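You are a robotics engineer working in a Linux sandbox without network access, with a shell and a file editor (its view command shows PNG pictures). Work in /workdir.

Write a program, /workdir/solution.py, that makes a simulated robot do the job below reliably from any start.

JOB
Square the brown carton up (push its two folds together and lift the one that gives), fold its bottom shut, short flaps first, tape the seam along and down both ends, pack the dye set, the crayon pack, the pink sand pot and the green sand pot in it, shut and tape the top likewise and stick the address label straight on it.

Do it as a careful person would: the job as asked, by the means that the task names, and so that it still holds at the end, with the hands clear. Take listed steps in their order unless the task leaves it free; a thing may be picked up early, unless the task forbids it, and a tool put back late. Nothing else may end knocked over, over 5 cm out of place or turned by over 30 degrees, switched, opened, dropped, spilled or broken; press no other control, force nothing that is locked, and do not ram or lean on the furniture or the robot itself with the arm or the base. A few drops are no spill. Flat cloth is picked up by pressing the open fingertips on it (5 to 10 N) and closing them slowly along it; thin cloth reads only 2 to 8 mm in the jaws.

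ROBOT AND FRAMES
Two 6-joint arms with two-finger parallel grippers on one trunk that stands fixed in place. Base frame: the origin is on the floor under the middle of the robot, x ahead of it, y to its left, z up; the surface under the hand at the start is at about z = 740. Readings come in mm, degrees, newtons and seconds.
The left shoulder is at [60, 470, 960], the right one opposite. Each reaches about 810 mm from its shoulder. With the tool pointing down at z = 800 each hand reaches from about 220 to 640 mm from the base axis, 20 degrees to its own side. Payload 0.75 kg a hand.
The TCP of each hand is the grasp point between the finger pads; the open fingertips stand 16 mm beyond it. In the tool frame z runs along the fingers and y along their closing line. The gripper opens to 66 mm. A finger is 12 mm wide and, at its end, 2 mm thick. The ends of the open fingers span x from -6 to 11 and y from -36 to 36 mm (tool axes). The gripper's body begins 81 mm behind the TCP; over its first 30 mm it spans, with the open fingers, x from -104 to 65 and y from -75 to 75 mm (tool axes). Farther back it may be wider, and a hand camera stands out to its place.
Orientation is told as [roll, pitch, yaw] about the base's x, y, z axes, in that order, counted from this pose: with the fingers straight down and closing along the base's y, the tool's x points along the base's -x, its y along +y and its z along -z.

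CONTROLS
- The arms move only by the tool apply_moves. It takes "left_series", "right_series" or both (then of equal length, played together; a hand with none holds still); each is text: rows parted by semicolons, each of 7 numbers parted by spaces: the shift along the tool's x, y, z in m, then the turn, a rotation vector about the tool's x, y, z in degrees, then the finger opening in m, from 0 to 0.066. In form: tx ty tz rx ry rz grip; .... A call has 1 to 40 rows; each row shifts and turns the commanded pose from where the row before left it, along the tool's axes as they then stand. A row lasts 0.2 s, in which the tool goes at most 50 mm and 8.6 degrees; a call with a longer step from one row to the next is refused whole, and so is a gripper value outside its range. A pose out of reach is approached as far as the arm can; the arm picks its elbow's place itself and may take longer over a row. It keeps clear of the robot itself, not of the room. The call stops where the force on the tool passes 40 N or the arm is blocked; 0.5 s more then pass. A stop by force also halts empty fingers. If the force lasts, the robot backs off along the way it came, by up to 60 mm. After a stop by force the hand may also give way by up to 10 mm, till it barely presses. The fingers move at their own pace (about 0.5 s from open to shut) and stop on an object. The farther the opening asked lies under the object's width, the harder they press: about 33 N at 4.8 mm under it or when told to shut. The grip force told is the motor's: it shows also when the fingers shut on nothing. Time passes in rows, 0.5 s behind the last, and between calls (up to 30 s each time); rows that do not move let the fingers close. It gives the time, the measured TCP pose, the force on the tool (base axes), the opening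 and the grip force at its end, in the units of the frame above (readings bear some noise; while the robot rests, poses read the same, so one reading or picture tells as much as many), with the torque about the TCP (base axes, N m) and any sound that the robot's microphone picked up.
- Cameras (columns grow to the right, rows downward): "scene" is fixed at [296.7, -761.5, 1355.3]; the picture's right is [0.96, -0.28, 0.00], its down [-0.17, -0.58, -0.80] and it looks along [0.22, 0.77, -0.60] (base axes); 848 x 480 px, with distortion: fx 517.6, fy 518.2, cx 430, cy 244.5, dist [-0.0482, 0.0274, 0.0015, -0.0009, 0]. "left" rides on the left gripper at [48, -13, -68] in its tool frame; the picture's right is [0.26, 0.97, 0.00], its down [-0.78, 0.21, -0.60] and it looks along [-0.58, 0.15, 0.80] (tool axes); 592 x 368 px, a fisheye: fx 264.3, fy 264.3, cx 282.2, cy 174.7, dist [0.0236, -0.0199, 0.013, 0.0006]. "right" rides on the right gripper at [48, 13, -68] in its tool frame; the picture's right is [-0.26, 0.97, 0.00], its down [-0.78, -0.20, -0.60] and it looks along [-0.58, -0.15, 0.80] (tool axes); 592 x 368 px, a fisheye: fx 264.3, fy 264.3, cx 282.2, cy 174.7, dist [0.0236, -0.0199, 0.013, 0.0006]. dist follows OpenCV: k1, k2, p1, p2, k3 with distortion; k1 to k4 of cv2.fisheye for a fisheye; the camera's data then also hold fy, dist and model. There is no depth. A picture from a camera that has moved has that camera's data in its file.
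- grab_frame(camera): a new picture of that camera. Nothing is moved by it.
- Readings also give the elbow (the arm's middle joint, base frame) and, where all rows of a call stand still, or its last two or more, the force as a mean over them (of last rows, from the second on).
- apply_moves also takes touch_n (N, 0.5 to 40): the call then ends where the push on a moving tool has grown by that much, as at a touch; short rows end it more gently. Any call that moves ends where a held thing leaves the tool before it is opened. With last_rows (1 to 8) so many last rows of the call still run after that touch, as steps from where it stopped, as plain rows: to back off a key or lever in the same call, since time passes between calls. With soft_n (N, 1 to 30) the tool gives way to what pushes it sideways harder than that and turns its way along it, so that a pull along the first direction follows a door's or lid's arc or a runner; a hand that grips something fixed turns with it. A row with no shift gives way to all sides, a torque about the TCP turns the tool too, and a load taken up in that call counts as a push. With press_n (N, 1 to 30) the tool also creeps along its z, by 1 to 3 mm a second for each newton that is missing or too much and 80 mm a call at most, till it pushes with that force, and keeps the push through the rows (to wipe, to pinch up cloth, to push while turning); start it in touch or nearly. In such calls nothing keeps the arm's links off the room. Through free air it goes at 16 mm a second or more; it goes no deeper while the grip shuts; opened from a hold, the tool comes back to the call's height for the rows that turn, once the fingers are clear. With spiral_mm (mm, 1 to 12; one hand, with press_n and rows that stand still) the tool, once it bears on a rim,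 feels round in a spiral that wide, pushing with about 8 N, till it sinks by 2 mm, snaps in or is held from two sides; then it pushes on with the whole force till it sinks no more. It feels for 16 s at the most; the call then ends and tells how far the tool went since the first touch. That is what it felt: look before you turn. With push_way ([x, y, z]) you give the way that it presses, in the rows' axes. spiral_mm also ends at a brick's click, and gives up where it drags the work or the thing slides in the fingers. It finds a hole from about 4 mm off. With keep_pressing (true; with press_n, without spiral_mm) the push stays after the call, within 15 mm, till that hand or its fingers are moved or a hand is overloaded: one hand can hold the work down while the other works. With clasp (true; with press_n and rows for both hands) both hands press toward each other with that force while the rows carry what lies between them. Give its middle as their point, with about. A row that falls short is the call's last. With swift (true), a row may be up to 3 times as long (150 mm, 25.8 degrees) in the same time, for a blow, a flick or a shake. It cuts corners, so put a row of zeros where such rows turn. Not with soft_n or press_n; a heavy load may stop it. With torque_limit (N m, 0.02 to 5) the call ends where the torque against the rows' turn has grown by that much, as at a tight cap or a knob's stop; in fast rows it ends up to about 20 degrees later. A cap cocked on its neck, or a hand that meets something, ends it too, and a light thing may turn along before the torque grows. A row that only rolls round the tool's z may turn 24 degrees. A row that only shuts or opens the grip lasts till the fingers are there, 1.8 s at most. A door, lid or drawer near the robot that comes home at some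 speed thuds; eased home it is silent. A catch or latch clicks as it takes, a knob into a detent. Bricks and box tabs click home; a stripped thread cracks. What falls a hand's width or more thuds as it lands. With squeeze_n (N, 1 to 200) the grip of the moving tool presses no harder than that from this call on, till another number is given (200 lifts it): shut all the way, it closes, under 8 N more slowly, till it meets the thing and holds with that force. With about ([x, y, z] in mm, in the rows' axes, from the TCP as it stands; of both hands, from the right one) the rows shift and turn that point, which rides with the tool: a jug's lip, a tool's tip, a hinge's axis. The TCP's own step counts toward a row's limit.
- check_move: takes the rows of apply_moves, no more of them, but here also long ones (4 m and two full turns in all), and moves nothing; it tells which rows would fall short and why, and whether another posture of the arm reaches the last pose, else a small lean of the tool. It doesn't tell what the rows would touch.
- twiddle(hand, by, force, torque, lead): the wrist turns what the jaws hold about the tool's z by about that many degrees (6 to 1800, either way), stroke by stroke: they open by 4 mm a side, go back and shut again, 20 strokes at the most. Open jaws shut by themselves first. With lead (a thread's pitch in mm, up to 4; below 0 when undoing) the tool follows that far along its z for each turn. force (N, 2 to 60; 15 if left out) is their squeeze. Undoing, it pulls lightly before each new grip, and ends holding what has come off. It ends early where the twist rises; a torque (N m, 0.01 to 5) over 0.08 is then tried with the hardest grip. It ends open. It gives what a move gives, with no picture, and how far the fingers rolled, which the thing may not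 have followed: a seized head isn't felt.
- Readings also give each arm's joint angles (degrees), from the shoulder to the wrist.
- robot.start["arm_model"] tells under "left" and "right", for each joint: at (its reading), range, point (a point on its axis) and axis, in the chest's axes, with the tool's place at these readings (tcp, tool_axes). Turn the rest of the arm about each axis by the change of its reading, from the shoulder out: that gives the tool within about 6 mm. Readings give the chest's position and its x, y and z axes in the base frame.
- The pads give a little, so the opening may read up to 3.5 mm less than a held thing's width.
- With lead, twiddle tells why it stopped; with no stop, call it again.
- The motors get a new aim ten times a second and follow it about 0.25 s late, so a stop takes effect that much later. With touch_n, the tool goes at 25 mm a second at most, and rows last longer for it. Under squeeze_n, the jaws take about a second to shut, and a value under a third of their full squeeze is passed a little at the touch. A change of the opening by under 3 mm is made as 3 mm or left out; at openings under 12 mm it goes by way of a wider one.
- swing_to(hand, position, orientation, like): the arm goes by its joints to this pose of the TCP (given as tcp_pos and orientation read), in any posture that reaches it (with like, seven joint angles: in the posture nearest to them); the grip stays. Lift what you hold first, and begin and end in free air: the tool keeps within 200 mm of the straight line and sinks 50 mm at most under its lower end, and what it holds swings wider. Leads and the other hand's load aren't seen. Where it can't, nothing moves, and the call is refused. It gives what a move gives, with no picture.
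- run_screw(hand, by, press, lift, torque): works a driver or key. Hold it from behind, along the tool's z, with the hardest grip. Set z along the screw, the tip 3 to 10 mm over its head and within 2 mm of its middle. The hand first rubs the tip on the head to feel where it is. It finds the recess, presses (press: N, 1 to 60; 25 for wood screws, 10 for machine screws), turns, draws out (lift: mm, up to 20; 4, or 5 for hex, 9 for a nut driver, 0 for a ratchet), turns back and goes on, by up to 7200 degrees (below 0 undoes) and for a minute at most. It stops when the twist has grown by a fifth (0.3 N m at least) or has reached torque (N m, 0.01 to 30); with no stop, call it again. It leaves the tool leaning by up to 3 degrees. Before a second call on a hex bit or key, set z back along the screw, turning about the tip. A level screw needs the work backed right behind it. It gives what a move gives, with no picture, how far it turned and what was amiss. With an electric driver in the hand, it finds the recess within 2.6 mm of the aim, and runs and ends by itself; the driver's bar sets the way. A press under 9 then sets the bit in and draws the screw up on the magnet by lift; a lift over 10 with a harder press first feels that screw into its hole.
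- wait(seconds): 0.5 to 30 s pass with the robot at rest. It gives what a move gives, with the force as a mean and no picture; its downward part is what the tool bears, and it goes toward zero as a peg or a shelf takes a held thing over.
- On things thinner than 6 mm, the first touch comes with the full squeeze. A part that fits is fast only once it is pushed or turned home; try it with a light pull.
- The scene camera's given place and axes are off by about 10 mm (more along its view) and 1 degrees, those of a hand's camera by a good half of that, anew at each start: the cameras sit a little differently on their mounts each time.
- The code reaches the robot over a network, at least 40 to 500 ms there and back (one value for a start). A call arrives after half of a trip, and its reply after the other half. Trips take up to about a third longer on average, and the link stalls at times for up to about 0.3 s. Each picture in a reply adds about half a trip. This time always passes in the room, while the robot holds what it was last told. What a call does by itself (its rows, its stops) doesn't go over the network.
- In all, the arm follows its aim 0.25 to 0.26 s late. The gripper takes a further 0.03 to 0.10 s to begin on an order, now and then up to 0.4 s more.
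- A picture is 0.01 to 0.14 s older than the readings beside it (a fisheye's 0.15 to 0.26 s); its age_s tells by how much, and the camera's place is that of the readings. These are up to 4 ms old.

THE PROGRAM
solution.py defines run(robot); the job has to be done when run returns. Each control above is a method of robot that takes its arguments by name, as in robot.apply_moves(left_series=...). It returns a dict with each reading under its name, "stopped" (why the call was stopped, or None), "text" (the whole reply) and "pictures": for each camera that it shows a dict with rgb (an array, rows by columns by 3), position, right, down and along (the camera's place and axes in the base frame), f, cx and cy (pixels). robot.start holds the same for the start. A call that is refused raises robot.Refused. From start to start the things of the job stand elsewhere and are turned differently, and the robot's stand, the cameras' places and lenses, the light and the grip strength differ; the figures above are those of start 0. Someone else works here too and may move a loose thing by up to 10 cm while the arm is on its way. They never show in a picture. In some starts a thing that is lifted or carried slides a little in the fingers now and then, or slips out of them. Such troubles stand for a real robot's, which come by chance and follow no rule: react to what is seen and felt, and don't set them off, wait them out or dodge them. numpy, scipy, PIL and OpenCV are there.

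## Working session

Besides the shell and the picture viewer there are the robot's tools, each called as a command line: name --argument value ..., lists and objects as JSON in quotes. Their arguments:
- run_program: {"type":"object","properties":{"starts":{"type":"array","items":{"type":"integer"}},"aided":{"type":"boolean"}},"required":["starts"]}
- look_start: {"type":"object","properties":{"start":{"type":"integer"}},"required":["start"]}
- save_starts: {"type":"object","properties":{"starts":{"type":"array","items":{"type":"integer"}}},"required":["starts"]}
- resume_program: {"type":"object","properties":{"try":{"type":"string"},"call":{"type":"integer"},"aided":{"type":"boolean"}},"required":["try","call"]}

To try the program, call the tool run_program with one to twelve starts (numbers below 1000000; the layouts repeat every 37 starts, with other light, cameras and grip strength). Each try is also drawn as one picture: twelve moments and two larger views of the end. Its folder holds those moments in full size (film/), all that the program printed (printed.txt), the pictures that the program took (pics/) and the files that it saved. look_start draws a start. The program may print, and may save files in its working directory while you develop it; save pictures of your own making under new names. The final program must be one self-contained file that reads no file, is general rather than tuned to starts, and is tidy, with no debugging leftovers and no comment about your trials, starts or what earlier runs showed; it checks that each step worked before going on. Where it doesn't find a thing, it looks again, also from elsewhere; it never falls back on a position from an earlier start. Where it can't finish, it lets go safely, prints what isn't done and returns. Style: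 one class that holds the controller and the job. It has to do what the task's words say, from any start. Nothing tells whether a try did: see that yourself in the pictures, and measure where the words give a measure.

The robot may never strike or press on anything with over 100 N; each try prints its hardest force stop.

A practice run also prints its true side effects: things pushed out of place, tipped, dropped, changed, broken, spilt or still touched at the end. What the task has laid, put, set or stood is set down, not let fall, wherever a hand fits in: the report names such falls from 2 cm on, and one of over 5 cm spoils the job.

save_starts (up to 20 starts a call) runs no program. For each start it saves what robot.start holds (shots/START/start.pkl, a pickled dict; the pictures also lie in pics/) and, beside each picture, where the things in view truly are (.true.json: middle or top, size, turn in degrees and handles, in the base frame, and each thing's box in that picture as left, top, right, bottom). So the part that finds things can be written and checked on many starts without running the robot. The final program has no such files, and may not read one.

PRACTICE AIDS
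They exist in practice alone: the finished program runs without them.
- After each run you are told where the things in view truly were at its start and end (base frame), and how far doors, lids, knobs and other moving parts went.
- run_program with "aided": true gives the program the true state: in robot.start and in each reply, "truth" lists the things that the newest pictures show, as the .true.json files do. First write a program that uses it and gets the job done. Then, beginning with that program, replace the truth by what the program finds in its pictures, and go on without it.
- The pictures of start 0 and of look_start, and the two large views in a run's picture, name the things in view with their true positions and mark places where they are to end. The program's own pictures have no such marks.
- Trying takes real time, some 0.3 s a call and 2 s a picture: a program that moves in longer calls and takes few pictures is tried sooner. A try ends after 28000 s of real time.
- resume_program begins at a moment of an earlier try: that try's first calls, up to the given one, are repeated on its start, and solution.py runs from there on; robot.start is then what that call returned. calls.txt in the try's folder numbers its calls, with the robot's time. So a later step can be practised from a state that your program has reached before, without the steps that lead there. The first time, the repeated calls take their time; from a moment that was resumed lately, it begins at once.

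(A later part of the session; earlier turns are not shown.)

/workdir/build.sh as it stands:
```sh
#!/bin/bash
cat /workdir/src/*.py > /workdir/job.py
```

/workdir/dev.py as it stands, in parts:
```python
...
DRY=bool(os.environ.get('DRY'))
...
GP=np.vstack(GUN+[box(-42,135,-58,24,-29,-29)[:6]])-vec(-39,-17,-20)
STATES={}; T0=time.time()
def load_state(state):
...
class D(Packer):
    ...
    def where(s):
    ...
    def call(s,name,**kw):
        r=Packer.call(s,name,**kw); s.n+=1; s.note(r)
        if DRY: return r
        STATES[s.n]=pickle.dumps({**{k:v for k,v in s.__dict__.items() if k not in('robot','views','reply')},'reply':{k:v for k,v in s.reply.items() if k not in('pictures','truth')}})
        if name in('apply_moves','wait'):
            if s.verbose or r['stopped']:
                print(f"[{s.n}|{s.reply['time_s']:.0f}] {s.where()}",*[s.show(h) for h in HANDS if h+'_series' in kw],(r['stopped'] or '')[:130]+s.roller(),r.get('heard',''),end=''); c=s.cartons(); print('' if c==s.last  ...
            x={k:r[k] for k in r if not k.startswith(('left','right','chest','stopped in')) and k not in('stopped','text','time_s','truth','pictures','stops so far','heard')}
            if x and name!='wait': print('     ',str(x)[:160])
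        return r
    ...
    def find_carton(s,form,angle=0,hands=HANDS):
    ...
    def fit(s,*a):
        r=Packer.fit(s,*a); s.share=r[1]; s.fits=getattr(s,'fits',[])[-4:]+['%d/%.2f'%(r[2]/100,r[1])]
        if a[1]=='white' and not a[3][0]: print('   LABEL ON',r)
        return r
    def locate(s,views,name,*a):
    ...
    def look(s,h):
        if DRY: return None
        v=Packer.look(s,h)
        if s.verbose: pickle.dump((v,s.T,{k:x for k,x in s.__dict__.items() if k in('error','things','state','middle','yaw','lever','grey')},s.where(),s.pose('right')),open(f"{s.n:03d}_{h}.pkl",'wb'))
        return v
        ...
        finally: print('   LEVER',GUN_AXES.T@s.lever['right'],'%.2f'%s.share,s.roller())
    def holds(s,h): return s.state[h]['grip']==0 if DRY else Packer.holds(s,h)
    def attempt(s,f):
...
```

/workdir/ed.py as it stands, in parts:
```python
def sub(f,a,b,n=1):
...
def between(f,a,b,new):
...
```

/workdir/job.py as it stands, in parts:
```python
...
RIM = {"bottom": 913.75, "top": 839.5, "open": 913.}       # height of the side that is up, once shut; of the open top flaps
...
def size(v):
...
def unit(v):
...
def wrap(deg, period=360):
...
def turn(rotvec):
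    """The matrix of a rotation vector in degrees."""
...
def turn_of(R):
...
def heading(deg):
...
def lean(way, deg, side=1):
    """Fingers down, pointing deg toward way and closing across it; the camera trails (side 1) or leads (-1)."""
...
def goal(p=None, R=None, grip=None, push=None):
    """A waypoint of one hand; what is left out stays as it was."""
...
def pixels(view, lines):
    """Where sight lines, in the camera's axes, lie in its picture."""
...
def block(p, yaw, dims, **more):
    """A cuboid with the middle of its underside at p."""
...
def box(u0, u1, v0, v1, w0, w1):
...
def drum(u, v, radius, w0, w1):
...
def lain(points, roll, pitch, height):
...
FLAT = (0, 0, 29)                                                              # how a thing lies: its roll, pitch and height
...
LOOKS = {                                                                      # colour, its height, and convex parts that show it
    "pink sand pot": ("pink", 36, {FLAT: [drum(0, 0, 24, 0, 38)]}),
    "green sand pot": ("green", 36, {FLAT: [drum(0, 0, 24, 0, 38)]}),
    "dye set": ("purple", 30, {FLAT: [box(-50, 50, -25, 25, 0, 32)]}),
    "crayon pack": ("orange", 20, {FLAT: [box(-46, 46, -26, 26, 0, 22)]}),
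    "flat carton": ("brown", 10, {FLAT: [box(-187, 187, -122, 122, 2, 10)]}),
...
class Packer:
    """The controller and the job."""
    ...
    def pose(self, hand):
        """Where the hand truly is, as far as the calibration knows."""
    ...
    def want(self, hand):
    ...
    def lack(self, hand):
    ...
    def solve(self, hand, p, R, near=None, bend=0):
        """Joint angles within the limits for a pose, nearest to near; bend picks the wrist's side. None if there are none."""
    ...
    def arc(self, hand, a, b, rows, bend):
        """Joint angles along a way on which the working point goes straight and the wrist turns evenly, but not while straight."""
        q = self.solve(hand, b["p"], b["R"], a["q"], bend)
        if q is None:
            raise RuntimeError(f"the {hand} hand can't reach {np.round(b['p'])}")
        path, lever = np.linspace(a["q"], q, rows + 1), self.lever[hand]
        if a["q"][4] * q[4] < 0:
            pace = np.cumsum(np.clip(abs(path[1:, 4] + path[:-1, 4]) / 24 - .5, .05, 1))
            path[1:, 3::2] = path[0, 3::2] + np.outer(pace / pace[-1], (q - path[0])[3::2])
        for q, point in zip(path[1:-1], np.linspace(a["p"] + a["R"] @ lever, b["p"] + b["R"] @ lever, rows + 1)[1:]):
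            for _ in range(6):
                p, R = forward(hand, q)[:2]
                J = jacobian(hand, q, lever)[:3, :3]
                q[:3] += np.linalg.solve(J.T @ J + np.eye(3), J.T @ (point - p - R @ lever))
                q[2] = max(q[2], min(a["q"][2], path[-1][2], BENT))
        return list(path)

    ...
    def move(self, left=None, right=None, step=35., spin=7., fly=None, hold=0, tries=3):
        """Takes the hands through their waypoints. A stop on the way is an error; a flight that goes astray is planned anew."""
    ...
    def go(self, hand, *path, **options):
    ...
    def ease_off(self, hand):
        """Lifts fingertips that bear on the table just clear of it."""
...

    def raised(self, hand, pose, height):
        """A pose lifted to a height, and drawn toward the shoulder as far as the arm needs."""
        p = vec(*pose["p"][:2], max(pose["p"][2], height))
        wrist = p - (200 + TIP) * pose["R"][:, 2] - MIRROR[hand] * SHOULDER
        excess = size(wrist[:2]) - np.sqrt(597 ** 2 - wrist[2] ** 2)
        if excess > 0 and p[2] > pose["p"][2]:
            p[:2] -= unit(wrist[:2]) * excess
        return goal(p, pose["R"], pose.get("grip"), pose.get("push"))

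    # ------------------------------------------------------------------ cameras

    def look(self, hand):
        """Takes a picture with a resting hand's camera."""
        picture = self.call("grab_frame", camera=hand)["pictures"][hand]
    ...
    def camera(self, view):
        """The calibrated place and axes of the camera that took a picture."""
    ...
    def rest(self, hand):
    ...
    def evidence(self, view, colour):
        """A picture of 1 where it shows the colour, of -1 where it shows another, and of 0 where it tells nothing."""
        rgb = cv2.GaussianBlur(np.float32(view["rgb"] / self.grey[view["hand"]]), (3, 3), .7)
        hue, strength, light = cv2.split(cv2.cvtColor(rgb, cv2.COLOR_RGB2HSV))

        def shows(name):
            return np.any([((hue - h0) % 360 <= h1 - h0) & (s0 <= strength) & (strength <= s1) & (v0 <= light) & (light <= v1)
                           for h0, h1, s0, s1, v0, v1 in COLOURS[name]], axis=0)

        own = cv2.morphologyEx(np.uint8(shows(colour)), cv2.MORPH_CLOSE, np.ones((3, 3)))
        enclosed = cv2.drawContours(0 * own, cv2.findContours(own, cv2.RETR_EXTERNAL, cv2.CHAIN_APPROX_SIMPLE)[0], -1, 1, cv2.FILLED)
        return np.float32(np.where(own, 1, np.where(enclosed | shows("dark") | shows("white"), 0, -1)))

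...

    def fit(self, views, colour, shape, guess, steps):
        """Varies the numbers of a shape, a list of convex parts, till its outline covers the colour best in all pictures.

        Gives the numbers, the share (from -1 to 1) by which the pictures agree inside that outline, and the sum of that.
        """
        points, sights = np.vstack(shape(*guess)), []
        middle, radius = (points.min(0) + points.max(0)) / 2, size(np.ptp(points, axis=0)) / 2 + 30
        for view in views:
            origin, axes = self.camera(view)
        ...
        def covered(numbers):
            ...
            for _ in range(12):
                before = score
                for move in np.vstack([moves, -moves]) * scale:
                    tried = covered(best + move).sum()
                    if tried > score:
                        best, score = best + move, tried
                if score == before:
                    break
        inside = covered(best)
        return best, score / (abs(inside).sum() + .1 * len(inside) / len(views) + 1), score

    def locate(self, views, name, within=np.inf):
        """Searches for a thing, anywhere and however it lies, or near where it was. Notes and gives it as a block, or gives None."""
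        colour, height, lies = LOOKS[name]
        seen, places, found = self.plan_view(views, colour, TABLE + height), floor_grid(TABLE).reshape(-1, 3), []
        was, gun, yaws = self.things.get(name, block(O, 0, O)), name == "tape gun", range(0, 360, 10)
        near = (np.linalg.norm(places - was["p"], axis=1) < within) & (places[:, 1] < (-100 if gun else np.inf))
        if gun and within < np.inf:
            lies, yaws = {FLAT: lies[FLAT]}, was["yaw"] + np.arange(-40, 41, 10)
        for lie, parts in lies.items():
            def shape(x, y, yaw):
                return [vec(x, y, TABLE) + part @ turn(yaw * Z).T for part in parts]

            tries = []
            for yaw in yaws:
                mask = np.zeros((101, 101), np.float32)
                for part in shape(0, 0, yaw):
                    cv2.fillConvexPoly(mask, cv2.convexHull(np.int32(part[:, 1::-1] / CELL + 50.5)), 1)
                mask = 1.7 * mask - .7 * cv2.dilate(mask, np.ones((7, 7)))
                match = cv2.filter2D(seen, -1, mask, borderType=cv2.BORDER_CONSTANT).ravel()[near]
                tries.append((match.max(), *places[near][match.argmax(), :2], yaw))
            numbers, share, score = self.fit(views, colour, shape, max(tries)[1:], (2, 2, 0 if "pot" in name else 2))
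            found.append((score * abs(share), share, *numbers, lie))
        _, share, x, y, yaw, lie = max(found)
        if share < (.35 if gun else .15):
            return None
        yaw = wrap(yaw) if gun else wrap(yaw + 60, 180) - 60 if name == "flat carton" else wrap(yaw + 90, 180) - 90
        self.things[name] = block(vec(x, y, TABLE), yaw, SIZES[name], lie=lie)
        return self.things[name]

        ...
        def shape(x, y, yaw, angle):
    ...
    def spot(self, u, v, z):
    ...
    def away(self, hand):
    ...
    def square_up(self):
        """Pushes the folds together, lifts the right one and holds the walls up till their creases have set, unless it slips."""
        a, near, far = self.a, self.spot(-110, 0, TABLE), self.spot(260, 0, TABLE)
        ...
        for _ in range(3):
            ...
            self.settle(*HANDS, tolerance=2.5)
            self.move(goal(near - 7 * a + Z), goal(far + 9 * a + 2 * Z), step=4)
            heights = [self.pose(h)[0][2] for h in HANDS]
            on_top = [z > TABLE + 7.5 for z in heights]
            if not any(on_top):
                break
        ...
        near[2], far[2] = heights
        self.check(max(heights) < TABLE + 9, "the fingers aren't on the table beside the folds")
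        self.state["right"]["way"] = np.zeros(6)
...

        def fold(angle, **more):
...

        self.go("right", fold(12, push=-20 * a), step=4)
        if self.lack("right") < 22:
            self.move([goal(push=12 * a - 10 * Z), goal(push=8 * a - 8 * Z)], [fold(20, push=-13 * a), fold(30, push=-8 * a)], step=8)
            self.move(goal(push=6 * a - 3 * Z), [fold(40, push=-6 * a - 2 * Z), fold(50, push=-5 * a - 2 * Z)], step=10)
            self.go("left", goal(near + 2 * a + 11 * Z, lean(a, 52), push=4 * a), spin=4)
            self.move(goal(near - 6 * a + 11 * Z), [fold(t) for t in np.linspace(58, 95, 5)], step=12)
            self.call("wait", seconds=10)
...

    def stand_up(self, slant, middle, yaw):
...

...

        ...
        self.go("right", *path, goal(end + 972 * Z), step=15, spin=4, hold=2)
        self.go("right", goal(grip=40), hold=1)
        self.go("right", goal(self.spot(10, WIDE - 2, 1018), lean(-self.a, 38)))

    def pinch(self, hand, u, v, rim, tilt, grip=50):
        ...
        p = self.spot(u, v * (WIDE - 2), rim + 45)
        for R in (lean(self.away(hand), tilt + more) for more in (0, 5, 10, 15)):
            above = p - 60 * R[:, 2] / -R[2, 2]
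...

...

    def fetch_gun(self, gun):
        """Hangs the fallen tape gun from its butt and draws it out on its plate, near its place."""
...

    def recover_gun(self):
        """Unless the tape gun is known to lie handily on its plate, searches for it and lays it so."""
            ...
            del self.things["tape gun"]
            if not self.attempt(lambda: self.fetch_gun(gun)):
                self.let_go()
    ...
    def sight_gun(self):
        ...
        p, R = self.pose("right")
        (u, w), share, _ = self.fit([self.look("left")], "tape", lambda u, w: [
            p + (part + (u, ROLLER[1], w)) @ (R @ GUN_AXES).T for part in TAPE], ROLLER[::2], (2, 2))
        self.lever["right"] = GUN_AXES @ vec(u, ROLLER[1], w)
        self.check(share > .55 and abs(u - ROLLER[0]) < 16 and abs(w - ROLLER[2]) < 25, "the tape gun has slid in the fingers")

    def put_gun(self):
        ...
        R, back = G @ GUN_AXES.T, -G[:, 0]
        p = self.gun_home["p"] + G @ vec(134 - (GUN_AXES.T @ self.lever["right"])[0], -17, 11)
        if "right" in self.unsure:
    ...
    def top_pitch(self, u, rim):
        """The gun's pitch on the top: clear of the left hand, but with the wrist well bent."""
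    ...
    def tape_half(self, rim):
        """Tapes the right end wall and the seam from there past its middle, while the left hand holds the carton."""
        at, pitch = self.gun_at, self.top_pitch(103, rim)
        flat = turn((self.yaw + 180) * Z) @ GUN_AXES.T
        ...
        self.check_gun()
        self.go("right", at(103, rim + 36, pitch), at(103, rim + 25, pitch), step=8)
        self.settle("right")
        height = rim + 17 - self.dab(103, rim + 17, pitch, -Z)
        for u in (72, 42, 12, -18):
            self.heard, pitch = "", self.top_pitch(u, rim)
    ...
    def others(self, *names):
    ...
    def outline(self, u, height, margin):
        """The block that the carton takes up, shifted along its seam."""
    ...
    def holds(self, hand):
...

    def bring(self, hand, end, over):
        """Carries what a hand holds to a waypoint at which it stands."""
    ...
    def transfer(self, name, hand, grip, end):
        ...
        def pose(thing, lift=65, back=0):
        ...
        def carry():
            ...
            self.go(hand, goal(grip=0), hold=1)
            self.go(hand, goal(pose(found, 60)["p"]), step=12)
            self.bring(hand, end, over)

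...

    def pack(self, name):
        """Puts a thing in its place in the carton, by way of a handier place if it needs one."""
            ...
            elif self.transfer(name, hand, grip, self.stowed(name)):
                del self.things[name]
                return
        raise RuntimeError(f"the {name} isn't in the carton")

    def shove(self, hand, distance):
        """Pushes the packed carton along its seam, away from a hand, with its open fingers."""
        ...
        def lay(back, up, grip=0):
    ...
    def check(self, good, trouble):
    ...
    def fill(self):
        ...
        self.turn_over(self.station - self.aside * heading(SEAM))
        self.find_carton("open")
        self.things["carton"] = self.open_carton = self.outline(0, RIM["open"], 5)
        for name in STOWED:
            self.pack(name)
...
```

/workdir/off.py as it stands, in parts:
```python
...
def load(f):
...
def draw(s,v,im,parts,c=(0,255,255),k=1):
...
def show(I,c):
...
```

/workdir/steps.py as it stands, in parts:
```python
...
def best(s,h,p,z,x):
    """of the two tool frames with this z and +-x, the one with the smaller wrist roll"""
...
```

```bash
cd /workdir && export OMP_NUM_THREADS=1 && cp -r src src_085 && cat ed.py && cat > e1.py <<'E'
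from ed import *
between('h','    def fetch_gun','    def recover_gun','''    def slide_gun(self, gun):
        """Slides the fallen tape gun by its handle to its place, turns it and tips it toward its plate, as far as one grip allows."""
        (roll, pitch, high), along = gun["lie"], heading(gun["yaw"])
        yaw = self.gun_home["yaw"] + pitch * roll / 90
        tip, edge = (80, 61) if roll == 180 else (-.6 * roll, -.3 * roll)
        place = self.gun_home["p"] + 70 * np.sign(tip) * heading(yaw + 90)

        def route(u, tilt, side):
            handle = turn(gun["yaw"] * Z) @ lain(vec(u, -17, 0), *gun["lie"])
            handle[2], R = max(handle[2] - 21, 8), lean(along, tilt, side)
            path = [goal(gun["p"] + handle + lift * Z, R, 60) for lift in (80, 0)]
            for shift, swing in ((.2, 0), (.4, 0), (.6, .05), (.8, .2), (1, .4), (1, .6), (1, .8), (1, 1)):
                T = turn(swing * wrap(yaw - gun["yaw"]) * Z)
                path.append(goal(gun["p"] + shift * (place - gun["p"]) + T @ handle + 4 * Z, T @ R, 0))
            pivot, last = place - edge * heading(yaw + 90), path[-1]
            for T in [turn(t * tip * heading(yaw)) for t in (.3, .6, 1) if tip]:
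                path.append(goal(pivot + T @ (last["p"] - pivot), T @ last["R"], 0))
            return path

        def worth(count, u, tilt, side):
            ease = self.ease("right", obstacles, *route(u, tilt, side)[:count])
            return ease + 12 * min(count, 13 if tip else 10) * (ease > -8) - abs(tilt - 10) / 10 - 5 * (u > -100)

        head = block(gun["p"] + 60 * along, gun["yaw"], (150, 110, 58 + 44 * (abs(roll) == 90)))
        obstacles = self.others() + [self.outline(0, 950, 8)]
        count, *how = max(product((4, 6, 7, 8, 10, 13), (-118, -72), (28, 10, -8, -25, -40), (1, -1)), key=lambda how: worth(*how))
        self.check(worth(count, *how) > -20, "the hand doesn't get at the fallen tape gun")
        above, down, *path = route(*how)[:count]
        self.fly(right=above, over=max(above["p"][2], 1000))
        self.go("right", down, step=18)
        self.ease_off("right")
        self.go("right", goal(grip=0), hold=1)
        self.check(self.holds("right"), "the fallen tape gun isn't in the fingers")
        self.go("right", *path, step=12, spin=4, hold=1)
        self.go("right", goal(grip=66), hold=3)
        self.go("right", goal(self.want("right") - 70 * self.state["right"]["R"][:, 2] + 10 * Z), step=15)

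''')
sub('h','''        head = block(gun["p"] + 60 * along, gun["yaw"], (150, 110, 58 + 44 * (abs(roll) == 90)))
''','')
sub('h','(roll, pitch, high), along','(roll, pitch, _), along')
sub('h','self.fetch_gun(gun)','self.slide_gun(gun)')
sub('h','''        for _ in range(6):
            gun = self.things.get''','''        for _ in range(9):
            gun = self.things.get''')
sub('h','''        (u, w), share, _ = self.fit([self.look("left")], "tape", lambda u, w: [
            p + (part + (u, ROLLER[1], w)) @ (R @ GUN_AXES).T for part in TAPE], ROLLER[::2], (2, 2))
        self.lever["right"] = GUN_AXES @ vec(u, ROLLER[1], w)
        self.check(share > .55 and abs(u - ROLLER[0]) < 16 and abs(w - ROLLER[2]) < 25, "the tape gun has slid in the fingers")
''','''        roller, share, _ = self.fit([self.look("left")], "tape", lambda *roller: [
            p + (part + roller) @ (R @ GUN_AXES).T for part in TAPE], ROLLER, (0, 2, 2))
        self.check(share > .3 and all(abs(roller - ROLLER) < (1, 16, 32)), "the tape gun has slid in the fingers")
        self.lever["right"] = GUN_AXES @ roller
''')
sub('h','at(103, rim + 36, pitch), at(103, rim + 25, pitch)','at(99, rim + 36, pitch), at(99, rim + 22, pitch)')
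sub('h','rim + 17 - self.dab(103, rim + 17, pitch, -Z)','rim + 14 - self.dab(99, rim + 14, pitch, -Z)')
sub('h','self.top_pitch(103, rim)','self.top_pitch(99, rim)')
sub('h','for u in (72, 42, 12, -18):','for u in (68, 40, 12, -18):')
sub('h','''p = self.gun_home["p"] + G @ vec(134 - (GUN_AXES.T @ self.lever["right"])[0], -17, 11)''','''p = self.gun_home["p"] + G @ vec(-42, -17, 11)''')
between('d','''    def raised(''','''        return goal(p, pose["R"], pose.get("grip"), pose.get("push"))''','''    def raised(self, hand, pose, height):
        """A pose lifted to a height; it is drawn toward the shoulder and turned upright as far as the arm needs."""
        R = pose["R"]
        for _ in range(8):
            p = vec(*pose["p"][:2], max(pose["p"][2], height))
            wrist = p - (200 + TIP) * R[:, 2] - MIRROR[hand] * SHOULDER
            excess = size(wrist[:2]) - np.sqrt(597 ** 2 - wrist[2] ** 2)
            if excess > 0 and p[2] > pose["p"][2]:
                p[:2] -= unit(wrist[:2]) * excess
            if self.solve(hand, p, R) is not None:
                break
            R = turn(turn_of(self.rest(hand)["R"] @ R.T) / 6) @ R
''')
sub('d','''goal(p, pose["R"], pose.get("grip"), pose.get("push"))''','''goal(p, R, pose.get("grip"), pose.get("push"))''')
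sub('g','''        for R in (lean(self.away(hand), tilt + more) for more in (0, 5, 10, 15)):''','''        for R in (turn(roll * self.a) @ lean(self.away(hand), tilt + more) for roll in (0, 10, 20) for more in (0, 5, 10, 15)):''')
sub('g','''        self.go("right", goal(grip=40), hold=1)
        self.go("right", goal(self.spot(10''','''        self.go("right", goal(grip=66), hold=2)
        self.go("right", goal(self.spot(10''')
sub('g','''            on_top = [z > TABLE + 7.5 for z in heights]''','''            on_top = heights > TABLE + vec(9, 11)''')
sub('g','''            heights = [self.pose(h)[0][2] for h in HANDS]''','''            heights = vec(*(self.pose(h)[0][2] for h in HANDS))''')
sub('g','''self.check(max(heights) < TABLE + 9,''','''self.check(not any(on_top),''')
sub('g','''        if self.lack("right") < 22:
            self.move([goal(push=12 * a - 10 * Z), goal(push=8 * a - 8 * Z)], [fold(20, push=-13 * a), fold(30, push=-8 * a)], step=8)
            self.move(goal(push=6 * a - 3 * Z), [fold(40, push=-6 * a - 2 * Z), fold(50, push=-5 * a - 2 * Z)], step=10)
''','''        if self.lack("right") < 22:
            self.move([goal(push=12 * a - 10 * Z), goal(push=8 * a - 8 * Z)], [fold(20, push=-13 * a), fold(30, push=-8 * a)], step=8)
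            self.move(goal(push=6 * a - 3 * Z), [fold(40, push=-6 * a - 2 * Z), fold(50, push=-5 * a - 2 * Z)], step=10)
        if self.lack("right") < 15:
''')
E
python3 e1.py; grep -h "square_up:8\(05\|11\|13\|14\)\|square_up:7\(8[0-9]\|79\)" runs/085_start*/log.txt | grep "square_up:81[14]" | sed 's/.*square_up:\([0-9]*\).* r \S* e \(\S*\).*y-*[0-9]* \(.*\)/\1 \2 \3/' | tr '\n' ';'
```

```text
def sub(f,a,b,n=1):
    f=f if '.' in f else 'src/'+[x for x in __import__('os').listdir('src') if x[0]==f][0]
    s=open(f).read(); assert s.count(a)>=1,(f,a); open(f,'w').write(s.replace(a,b) if n==0 else s.replace(a,b,n))
def between(f,a,b,new):
    f=f if '.' in f else 'src/'+[x for x in __import__('os').listdir('src') if x[0]==f][0]
    s=open(f).read(); i=s.index(a); j=s.index(b,i) if b else len(s); open(f,'w').write(s[:i]+new+s[j:])
811 -1,-2,2 t0 lw12;814 5,-3,4 t1 lw51;811 -4,13,2 t4 ;814 5,-19,-0 t17 ;811 -6,15,1 t4 ;814 6,-19,0 t17 ;811 -6,15,2 t0 lw11;814 -2,0,-2 t2 lw41;811 -1,3,4 t0 lw12;814 -0,-2,2 t0 lw49;811 -1,-1,1 t0 lw11;814 2,-2,2 t1 lw50;811 -2,3,2 t0 lw12;814 1,-3,1 t1 lw50;811 -3,5,2 t0 lw12;814 -1,1,1 t0 lw49;811 -0,1,2 t0 lw12;814 2,-2,2 t1 lw50;811 -1,-0,3 t0 lw12;814 1,-2,3 t1 lw50;811 1,-1,2 t0 lw12;814 1,-2,3 t1 lw51;811 2,-3,2 t0 lw12;814 4,-2,5 t1 lw52;
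```

```bash
cd /workdir && export OMP_NUM_THREADS=1 && cat > e1.py <<'E'
from ed import *
sub('f','''    def fit(self, views, colour, shape, guess, steps):''','''    def fit(self, views, colour, shape, guess, steps, rounds=3):''')
sub('f','''        inside = covered(best)
''','''        if rounds > 1 and abs(np.vstack(shape(*best)) - points).max() > 20:
            return self.fit(views, colour, shape, best, steps, rounds - 1)
        inside = covered(best)
''')
sub('f','''        return np.float32(np.where(own, 1, np.where(enclosed | shows("dark") | shows("white"), 0, -1)))''',
'''        silent = enclosed | shows("dark") | shows("white") & (colour != LOOKS["tape gun"][0])
        return np.float32(np.where(own, 1, np.where(silent, 0, -1)))''')
sub('f','''(places[:, 1] < (-100 if gun else np.inf))''','''(places[:, 1] < (-100 if gun else np.inf)) & (places[:, 0] > self.edges[0] + 15)''')
sub('i','''            self.go(hand, goal(pose(found, 60)["p"]), step=12)
''','''            self.go(hand, goal(pose(found, 60)["p"]), step=12, hold=2)
            self.check_grip(hand, name, {**found, "p": found["p"] + 60 * Z})
''')
sub('i','''    def bring(self''','''    def check_grip(self, hand, name, thing):
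        """Looks whether a lifted thing sits in the fingers where it is meant to."""
        colour, _, lies = LOOKS[name]
        self.check(self.holds(hand), f"the {name} isn't in the fingers")
        way = np.cross(self.state[hand]["R"][:, 1], Z)
        (shift,), share, _ = self.fit([self.look(hand)], colour, lambda shift: [
            thing["p"] + shift * way + part @ turn(thing["yaw"] * Z).T for part in lies[FLAT]], (0,), (3,), 1)
        self.check(abs(shift) < 12 and share > .2, f"the {name} sits badly in the fingers")

    def bring(self''')
sub('i','''                del self.things[name]
                return
''','''                del self.things[name]
                return
            else:
                self.find_open()
''')
sub('i','''    def pack(self''','''    def find_open(self):
        self.find_carton("open")
        self.things["carton"] = self.open_carton = self.outline(0, RIM["open"], 5)

    def pack(self''')
sub('j','''        self.find_carton("open")
        self.things["carton"] = self.open_carton = self.outline(0, RIM["open"], 5)
''','''        self.find_open()
''')
sub('dev.py','''    def holds(s,h)''','''    def check_grip(s,h,n,t):
        if DRY: return
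        s.check(s.holds(h),"not in the fingers")
        try: Packer.check_grip(s,h,n,t)
        except RuntimeError as e: print('   GRIPBAD',e)
        print('   GRIP',n,s.best,'%.2f'%s.share)
        if abs(s.best[0])>30 and 'pot' not in n: raise RuntimeError('sits badly')
    def holds(s,h)''')
sub('dev.py','s.share=r[1];','s.share=r[1]; s.best=r[0];')
sub('dev.py',"""        if DRY: return r
        STATES""","""        if DRY: return r
        if s.reply['time_s']>TMAX: raise TimeoutError('time cap')
        STATES""")
sub('dev.py','STATES={};','TMAX=1750; STATES={};')
sub('dev.py',"k in('error','things','state','middle','yaw','lever','grey')","k in('error','things','state','middle','yaw','lever','grey','edges')")
E
python3 e1.py; bash build.sh; cat > t.py <<'E'
from off import *
import itertools
for d in sys.argv[1:]:
    F=[(f,)+load(f) for f in sorted(glob.glob(f'runs/{d}/*_right.pkl'))]
    edges=pickle.load(open(f'runs/{d}/lay.pkl','rb'))[1]
    G=[];last=-9
    for f,s,v in F:
        n=int(f.split('/')[-1].split('_')[0])
        if s.where.startswith('search') and 'tape gun' not in s.things:
            if n-last>5: G.append([])
            G[-1].append((f,s,v)); last=n
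    seen=None
    for g in G:
        s=g[0][1]; s.edges=edges; t=g[min(3,len(g)-1)][1].T['red tape gun']
        if seen==t['centre']: continue
        seen=t['centre']; fits=[]; f0=s.fit
        def fit(*a):
            r=Packer.fit(s,*a)
            if len(a)==5: fits.append('%d/%.2f'%(r[2]/100,r[1]))
            return r
        s.fit=fit; b=s.locate([x[2] for x in g[:4]],'tape gun')
        print(g[0][0][5:-10],t['centre'],t['yaw'],t['tilt'],'->',b and (b['p'][:2]-t['centre'][:2],wrap(b['yaw']-t['yaw']),b['lie']),*fits,flush=True)
E
python3 t.py 085_start46 085_start52 085_start20 085_start12 > v/o1.txt & python3 t.py 085_start9 085_start17 085_start3 085_start0 > v/o2.txt; wait; cat v/o1.txt v/o2.txt
```

```text
085_start46/047 [409.0, -518.0, 767.0] 8.0 175 -> None -49/-0.41 2/0.09 -4/-0.17 -35/-0.39 -4/-0.06
085_start46/070 [264.0, -554.0, 767.0] -139.0 176 -> None -9/-0.30 -8/-0.51 -5/-0.16 -9/-0.18 14/0.32
085_start46/093 [411.0, -520.0, 767.0] 11.0 176 -> None 3/0.09 2/0.10 -4/-0.16 -36/-0.38 -1/-0.02
085_start46/121 [247.0, -529.0, 783.0] -158.0 150 -> None -25/-0.66 -26/-0.76 -15/-0.65 -20/-0.72 -16/-0.65
085_start52/047 [439.0, -465.0, 767.0] 10.0 174 -> None -49/-0.39 -50/-0.54 -44/-0.48 -40/-0.43 4/0.06
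085_start52/075 [262.0, -486.0, 762.0] -154.0 168 -> None -24/-0.81 -16/-0.91 -16/-0.76 -24/-0.95 -16/-0.75
085_start20/219 [366.0, -458.0, 769.0] 65.0 0 -> (array([1.5, 4.5]), np.float64(1.0), (0, 0, 29)) 61/0.49 17/0.21 0/0.00 19/0.21 -2/-0.05
085_start20/241 [418.0, -539.0, 769.0] 10.0 0 -> (array([4.5, 5. ]), np.float64(0.0), (0, 0, 29)) 84/0.73 27/0.30 9/0.12 30/0.32 20/0.23
085_start20/277 [409.0, -545.0, 769.0] 11.0 0 -> (array([4. , 4.5]), np.float64(0.5), (0, 0, 29)) 79/0.69 23/0.26 8/0.11 25/0.27 16/0.19
085_start20/342 [398.0, -348.0, 769.0] 102.0 0 -> (array([4. , 8.5]), np.float64(-2.0), (0, 0, 29)) 37/0.39 24/0.37 -5/-0.09 14/0.19 -18/-0.24
085_start20/368 [439.0, -515.0, 767.0] -24.0 176 -> None -1/-0.03 -20/-0.32 -30/-0.51 -21/-0.31 6/0.09
085_start12/1101 [430.0, -368.0, 769.0] 110.0 0 -> (array([-0.5,  5. ]), np.float64(-1.0), (0, 0, 29)) 60/0.59 35/0.56 -5/-0.07 24/0.31 -22/-0.25
085_start12/1123 [398.0, -596.0, 769.0] 9.0 0 -> (array([2.5, 4.5]), np.float64(0.0), (0, 0, 29)) 75/0.67 21/0.22 12/0.18 22/0.23 -42/-0.74
085_start12/1160 [348.0, -438.0, 769.0] 55.0 0 -> (array([1. , 4.5]), np.float64(-0.5), (0, 0, 29)) 57/0.47 14/0.19 5/0.15 14/0.18 11/0.19
085_start12/1184 [327.0, -546.0, 789.0] 13.0 90 -> (array([-0.5,  3. ]), np.float64(0.0), (-90, -20.5, 49)) 46/0.46 62/0.71 20/0.30 42/0.49 -25/-0.73
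085_start12/1206 [336.0, -548.0, 789.0] 16.0 90 -> (array([0., 4.]), np.float64(-0.5), (-90, -20.5, 49)) 50/0.47 63/0.71 20/0.28 45/0.49 -25/-0.75
085_start12/1228 [345.0, -550.0, 789.0] 18.0 90 -> (array([0., 4.]), np.float64(0.0), (-90, -20.5, 49)) 53/0.50 64/0.72 13/0.20 44/0.49 -25/-0.75
085_start9/229 [443.0, -249.0, 827.0] 112.0 90 -> (array([4.5, 0.5]), np.float64(0.0), (-90, 48, 85)) 49/0.45 29/0.44 58/0.91 25/0.32 -42/-0.49
085_start9/251 [414.0, -556.0, 769.0] -13.0 0 -> (array([ 7.5, -4. ]), np.float64(0.0), (0, 0, 29)) 94/0.78 24/0.20 17/0.24 40/0.38 33/0.40
085_start9/384 [575.0, -193.0, 769.0] 176.0 0 -> (array([ 4.5, -2. ]), np.float64(0.0), (0, 0, 29)) 77/0.77 37/0.53 13/0.15 37/0.40 -5/-0.09
085_start17/243 [390.0, -363.0, 769.0] 101.0 0 -> (array([4. , 3.5]), np.float64(-0.5), (0, 0, 29)) 46/0.51 25/0.40 -5/-0.08 16/0.22 -19/-0.23
085_start17/265 [417.0, -542.0, 769.0] 9.0 0 -> (array([6., 0.]), np.float64(-1.0), (0, 0, 29)) 91/0.78 36/0.38 14/0.18 34/0.35 27/0.32
085_start17/370 [473.0, -556.0, 769.0] 13.0 0 -> (array([5., 1.]), np.float64(-0.5), (0, 0, 29)) 101/0.82 47/0.48 22/0.31 43/0.43 34/0.35
085_start17/515 [424.0, -292.0, 827.0] 114.0 90 -> (array([3., 3.]), np.float64(0.0), (-90, 48, 85)) 9/0.11 19/0.34 54/0.86 19/0.27 -58/-0.77
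085_start3/484 [550.0, -244.0, 769.0] 129.0 0 -> (array([-2.5, -1.5]), np.float64(-1.0), (0, 0, 29)) 83/0.74 41/0.57 5/0.07 25/0.31 26/0.45
085_start3/506 [408.0, -646.0, 769.0] 9.0 0 -> (array([ 1., -3.]), np.float64(-1.0), (0, 0, 29)) 80/0.75 28/0.28 21/0.33 26/0.28 16/0.18
085_start3/551 [403.0, -664.0, 769.0] 11.0 0 -> (array([ 0.5, -3. ]), np.float64(-1.0), (0, 0, 29)) 77/0.72 29/0.31 -2/-0.03 24/0.26 -33/-0.83
085_start0/258 [475.0, -561.0, 769.0] 12.0 0 -> (array([8.5, 1.5]), np.float64(0.5), (0, 0, 29)) 105/0.84 43/0.43 23/0.30 42/0.41 36/0.37
085_start0/295 [412.0, -342.0, 769.0] 106.0 0 -> (array([4., 4.]), np.float64(0.0), (0, 0, 29)) 60/0.61 32/0.52 -14/-0.20 24/0.32 18/0.23
085_start0/317 [434.0, -539.0, 769.0] 8.0 0 -> (array([7., 1.]), np.float64(1.0), (0, 0, 29)) 95/0.80 36/0.38 16/0.23 36/0.38 23/0.26
085_start0/517 [482.0, -562.0, 769.0] 12.0 0 -> (array([8., 1.]), np.float64(0.5), (0, 0, 29)) 105/0.84 43/0.42 23/0.31 43/0.42 37/0.38
```

```bash
cd /workdir && export OMP_NUM_THREADS=1 && cat > t3.py <<'E'
from off import *
I=[]
for f in ['085_start46/047','085_start46/050','085_start20/368','085_start20/371']:
    s,v=load(f'runs/{f}_right.pkl'); t=s.T['red tape gun']
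    im=v['rgb'][...,::-1].copy(); e=cv2.cvtColor(np.uint8((s.evidence(v,'red or orange')+1)*127),cv2.COLOR_GRAY2BGR)
    P=[vec(*t['centre'][:2],TABLE)+vec(4,0,0)+part@turn(t['yaw']*Z).T for part in LOOKS['tape gun'][2][GUN_LIES[4]]]
    draw(s,v,e,P,(0,0,255)); o,A=s.camera(v); c=pixels(v,(vec(*t['centre'])-o)@A).astype(int); x0=np.clip(c[0]-110,0,592-220); y0=np.clip(c[1]-110,0,368-220)
    I.append(cv2.resize(np.vstack([im[y0:y0+220,x0:x0+220],e[y0:y0+220,x0:x0+220]]),None,fx=2,fy=2))
show(I,4)
E
python3 t3.py
```

```text
(no output)
```

View /workdir/v/a.png

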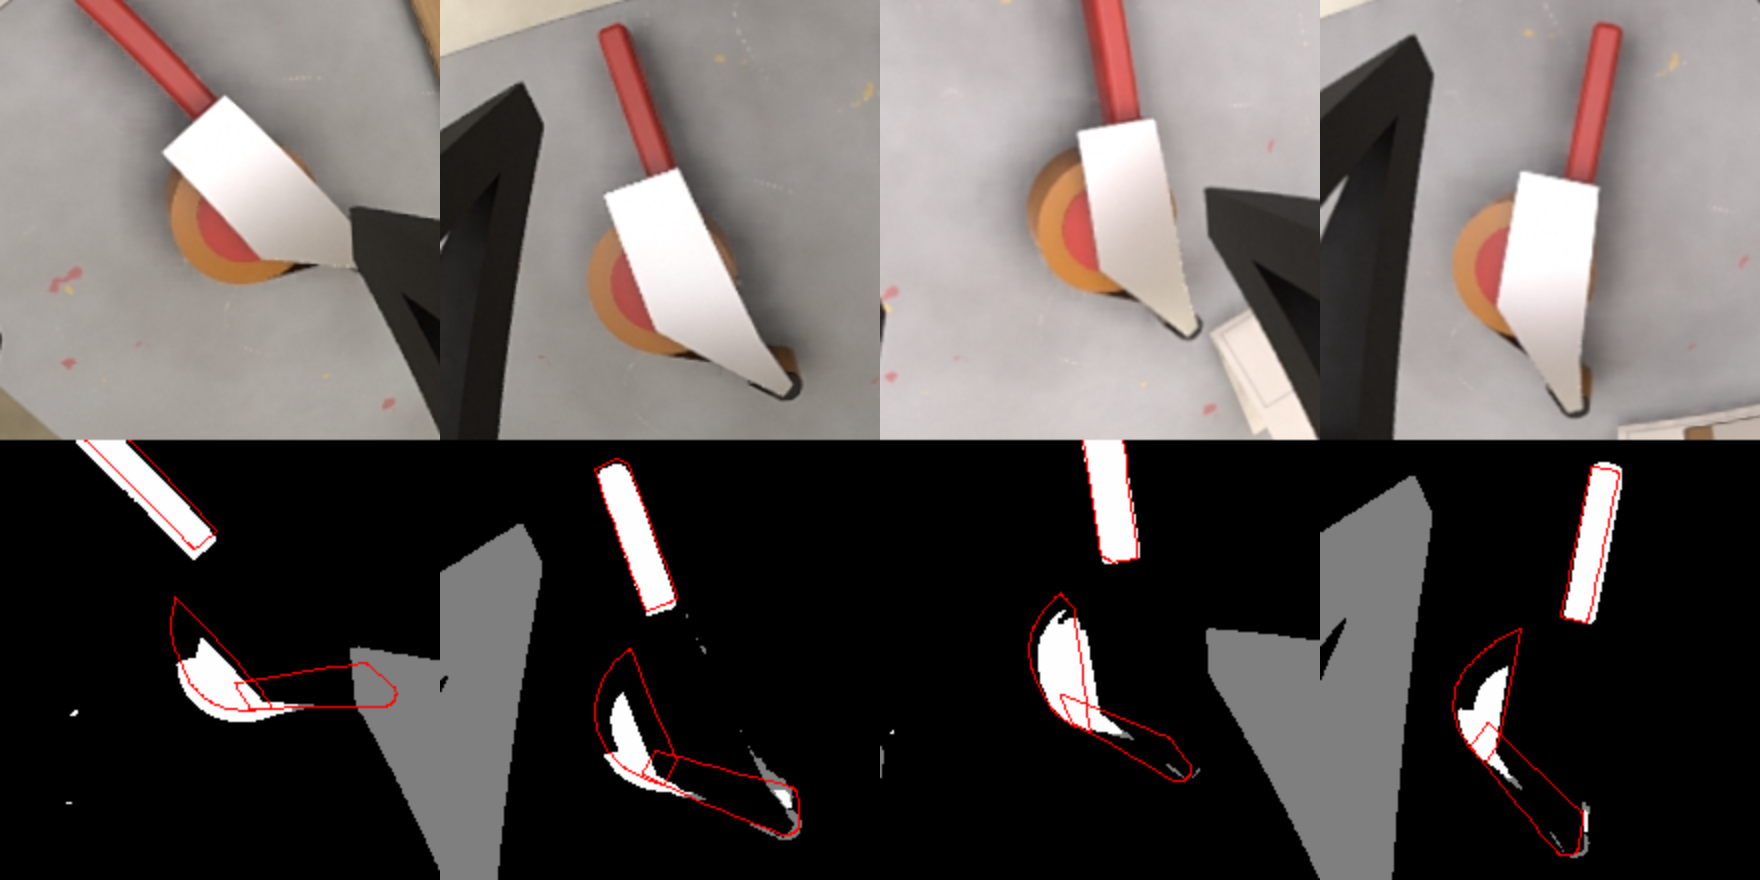

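```bash
cd /workdir && export OMP_NUM_THREADS=1 && cat > e1.py <<'E'
from ed import *
between('b','GUN_BACK =','FLAT = (0','''GUN_BACK = [np.maximum(drum(40, 10, 42, -24, -16), (0, 24, -99)),               # what its plate leaves to be seen
            box(-153, -44, -26, -7.5, -15, 15)]
''')
E
python3 e1.py; bash build.sh; python3 t.py 085_start46 085_start52 085_start20 > v/o1.txt & python3 t.py 085_start9 085_start17 085_start12 > v/o2.txt; wait; cat v/o1.txt v/o2.txt | sed 's/np.float64//; s/array//' | cut -c4-; cat t2.py; cat sweep.py | head -30; cat dry.py
```

```text
_start46/047 [409.0, -518.0, 767.0] 8.0 175 -> (([10., -9.]), (-3.5), (180, 0, 28)) -49/-0.41 2/0.09 -4/-0.17 -35/-0.39 40/0.69
_start46/070 [264.0, -554.0, 767.0] -139.0 176 -> (([-2.5, -5.5]), (-1.0), (180, 0, 28)) -9/-0.30 -8/-0.51 -5/-0.16 -9/-0.18 36/0.79
_start46/093 [411.0, -520.0, 767.0] 11.0 176 -> (([10., -8.]), (-3.5), (180, 0, 28)) 3/0.09 2/0.10 -4/-0.16 -36/-0.38 42/0.73
_start46/121 [247.0, -529.0, 783.0] -158.0 150 -> None -25/-0.66 -26/-0.76 -15/-0.65 -20/-0.72 -21/-0.58
_start52/047 [439.0, -465.0, 767.0] 10.0 174 -> (([-1. , -8.5]), (-4.0), (180, 0, 28)) -49/-0.39 -50/-0.54 -44/-0.48 -40/-0.43 46/0.75
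_start52/075 [262.0, -486.0, 762.0] -154.0 168 -> None -24/-0.81 -16/-0.91 -16/-0.76 -24/-0.95 -30/-0.96
_start20/219 [366.0, -458.0, 769.0] 65.0 0 -> (([1.5, 4.5]), (1.0), (0, 0, 29)) 61/0.49 17/0.21 0/0.00 19/0.21 20/0.41
_start20/241 [418.0, -539.0, 769.0] 10.0 0 -> (([4.5, 5. ]), (0.0), (0, 0, 29)) 84/0.73 27/0.30 9/0.12 30/0.32 42/0.71
_start20/277 [409.0, -545.0, 769.0] 11.0 0 -> (([4. , 4.5]), (0.5), (0, 0, 29)) 79/0.69 23/0.26 8/0.11 25/0.27 39/0.67
_start20/342 [398.0, -348.0, 769.0] 102.0 0 -> (([4. , 8.5]), (-2.0), (0, 0, 29)) 37/0.39 24/0.37 -5/-0.09 14/0.19 19/0.27
_start20/368 [439.0, -515.0, 767.0] -24.0 176 -> (([3., 0.]), (-1.5), (180, 0, 28)) -1/-0.03 -20/-0.32 -30/-0.51 -21/-0.31 49/0.82
_start9/229 [443.0, -249.0, 827.0] 112.0 90 -> (([4.5, 0.5]), (0.0), (-90, 48, 85)) 49/0.45 29/0.44 58/0.91 25/0.32 -17/-0.41
_start9/251 [414.0, -556.0, 769.0] -13.0 0 -> (([ 7.5, -4. ]), (0.0), (0, 0, 29)) 94/0.78 24/0.20 17/0.24 40/0.38 20/0.36
_start9/384 [575.0, -193.0, 769.0] 176.0 0 -> (([ 4.5, -2. ]), (0.0), (0, 0, 29)) 77/0.77 37/0.53 13/0.15 37/0.40 -25/-0.59
_start17/243 [390.0, -363.0, 769.0] 101.0 0 -> (([4. , 3.5]), (-0.5), (0, 0, 29)) 46/0.51 25/0.40 -5/-0.08 16/0.22 21/0.30
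_start17/265 [417.0, -542.0, 769.0] 9.0 0 -> (([6., 0.]), (-1.0), (0, 0, 29)) 91/0.78 36/0.38 14/0.18 34/0.35 45/0.68
_start17/370 [473.0, -556.0, 769.0] 13.0 0 -> (([5., 1.]), (-0.5), (0, 0, 29)) 101/0.82 47/0.48 22/0.31 43/0.43 30/0.54
_start17/515 [424.0, -292.0, 827.0] 114.0 90 -> (([3., 3.]), (0.0), (-90, 48, 85)) 9/0.11 19/0.34 54/0.86 19/0.27 -23/-0.63
_start12/1101 [430.0, -368.0, 769.0] 110.0 0 -> (([-0.5,  5. ]), (-1.0), (0, 0, 29)) 60/0.59 35/0.56 -5/-0.07 24/0.31 21/0.30
_start12/1123 [398.0, -596.0, 769.0] 9.0 0 -> (([2.5, 4.5]), (0.0), (0, 0, 29)) 75/0.67 21/0.22 12/0.18 22/0.23 -20/-0.45
_start12/1160 [348.0, -438.0, 769.0] 55.0 0 -> (([1. , 4.5]), (-0.5), (0, 0, 29)) 57/0.47 14/0.19 5/0.15 14/0.18 -2/-0.05
_start12/1184 [327.0, -546.0, 789.0] 13.0 90 -> (([-0.5,  3. ]), (0.0), (-90, -20.5, 49)) 46/0.46 62/0.71 20/0.30 42/0.49 -17/-0.62
_start12/1206 [336.0, -548.0, 789.0] 16.0 90 -> (([0., 4.]), (-0.5), (-90, -20.5, 49)) 50/0.47 63/0.71 20/0.28 45/0.49 -21/-0.46
_start12/1228 [345.0, -550.0, 789.0] 18.0 90 -> (([0., 4.]), (0.0), (-90, -20.5, 49)) 53/0.50 64/0.72 13/0.20 44/0.49 -21/-0.47
from sweep import *
rg=np.random.default_rng(0); from collections import Counter; C=Counter()
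for k in range(80):
    s=fresh(); s.set_carton(vec(380,-10),SEAM); s.gun_home=block(vec(rg.choice([394,444,494,544]),rg.choice([-646,-546,-446]),TABLE),10,SIZES['tape gun'],lie=FLAT); s.things={}
    s.fly(*map(s.rest,HANDS),over=1020)
    g=block(vec(rg.uniform(300,560),rg.uniform(-560,-340),TABLE),rg.uniform(-180,180),SIZES['tape gun'],lie=GUN_LIES[rg.integers(5)])
    n=s.n; tr(s,lambda:s.fetch_gun(g)); C.update(s.W)
    if s.W-{'right SINGULAR@fetch_gun'}: print(g['p'][:2],round(g['yaw']),g['lie'],s.gun_home['p'][:2],s.n-n,s.W)
print(C)
import sys,os; sys.path.insert(0,'/workdir')
from dry import *
from dev import *
from multiprocessing import Pool
import io,contextlib
def fresh():
    s=D(Mock('9')); s.W=set(); s.things={'tape gun':block(vec(440,-560,TABLE),10,SIZES['tape gun'],lie=FLAT)}; s.gun_home=s.things['tape gun']; return s
def tr(s,f):
    e=io.StringIO()
    try:
        with contextlib.redirect_stderr(e): f()
    except RuntimeError as x:
        import traceback; s.W.add('FAIL@'+[x.name for x in traceback.extract_tb(x.__traceback__) if x.name not in('move','go','fly','plan','arc','line','route','<dictcomp>')][-1]+str(x)[3:9])
    if e.getvalue(): s.W.add('AIM')
def station(a):
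    x,y,yaw=a; W=set()
    for side in('bottom','top'):
        for st in ('shut','tape'):
            s=fresh(); s.set_carton(vec(x,y),yaw); s.station=s.middle
            tr(s,lambda:getattr(s,st)(side)); W|={side[0]+':'+w for w in s.W}
    s=fresh(); s.set_carton(vec(x,y),yaw); tr(s,lambda:s.turn_over(s.middle)); W|=s.W
    return a,W
def flat(a):
    x,y,yaw=a; s=fresh(); s.set_carton(vec(x,y,0)-75*heading(yaw),yaw); tr(s,s.square_up); tr(s,lambda:s.find_carton('lying',45))
    tr(s,lambda:s.stand_up(45,vec(378,-5,0)+120*heading(-82),-82)); tr(s,lambda:s.find_carton('standing',45)); tr(s,lambda:s.lock_square(120))
    return a,s.W
if __name__=='__main__':
    R=Pool(2).map(eval(sys.argv[2]),eval(sys.argv[1])); common=set.intersection(*[w for _,w in R]); print('ALL',sorted(common))
    for a,W in R: print(a,'; '.join(sorted(W-common)).replace('HANDS NEAR','HN').replace('left','l').replace('right','r').replace('STRETCHED','STR').replace('find_carton','fc').replace('tape_half','th').replace('spin_carton','spin'))
"""kinematic dry run of solution.py: python3 dry.py [start|state]"""
import sys,pickle,json,runpy,os
os.environ['DRY']='1'; sys.path.insert(0,'/workdir'); os.system('bash /workdir/build.sh')
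from job import *
from lib import rpy,ori
class Mock:
    class Refused(Exception): pass
    def __init__(s,arg):
        s.arg=arg
        s.shot=pickle.load(open('/workdir/shots/9/start.pkl','rb'))
        if arg.isdigit():
            s.shot=pickle.load(open(f'/workdir/shots/{arg}/start.pkl','rb')); s.start=dict(s.shot); T=[]
            for c in ('scene','left','right'): T+=json.load(open(f'/workdir/shots/{arg}/pics/000_{c}.true.json'))['things']
            s.start['truth']=T
        else:
            import dev; d=dev.load_state((arg.split('/')[0],int(arg.split('/')[1])) if '/' in arg else arg); s.start=d.get('r') or d['reply']; s.start['truth']=list(d['T'].values())
        s.r=dict(s.start); s.r['stopped']=None; s.r.pop('truth'); s.r.pop('heard',None)
        s.P={h:(vec(*s.r[h+'_tcp_pos']),ori(s.r[h+'_orientation'])) for h in HANDS}
        if not arg.isdigit(): s.P=dict(d.get('cmd') or d['aim'])
        s.Q={h:np.delete(vec(*s.r[h+'_joint angles']),2) for h in HANDS}
    def apply_moves(s,**kw):
        s.r=dict(s.r); n=0
        for h in HANDS:
            if h+'_series' in kw:
                p,R=s.P[h]; rows=kw[h+'_series'].split(';'); n=len(rows)
                for row in rows:
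                    v=vec(*map(float,row.split())); p=p+R@v[:3]*1000; R=R@turn(v[3:6]); q=Packer.follow(None,h,p+TIP*R[:,2],R,s.Q[h])
                    if q is None: print('DRY: aim out of reach',h,p,file=sys.stderr)
                    else: s.Q[h]=q
                s.P[h]=(p,R); s.r[h+'_tcp_pos']=list(p); s.r[h+'_orientation']=list(rpy(R)); s.r[h+'_joint angles']=list(np.insert(s.Q[h],2,0))
        s.r['time_s']+=n*.2+.8; s.r['stopped']=None
        return s.r
    def swing_to(s,hand,position,orientation,like):
        s.P[hand]=(vec(*position),ori(orientation)); return s.apply_moves(**{hand+'_series':'0 0 0 0 0 0 0'})
    def wait(s,seconds): s.r['time_s']+=seconds; return s.r
    def grab_frame(s,camera): return {'pictures':{camera:s.shot['pictures'][camera]}}
if __name__!='__main__': raise_=None
else:
  os.makedirs('/tmp/dry',exist_ok=True); os.chdir('/tmp/dry')
  m=Mock(sys.argv[1] if len(sys.argv)>1 else '9'); t0=m.r['time_s']
  try: runpy.run_path("/workdir/solution.py")["run"](m)
  except RuntimeError as e:
      import traceback; print("FAIL",e,[f"{x.name}:{x.lineno}" for x in traceback.extract_tb(e.__traceback__)][1:5])
  print('dry ok, time',m.r['time_s']-t0,file=sys.stderr)
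  
```

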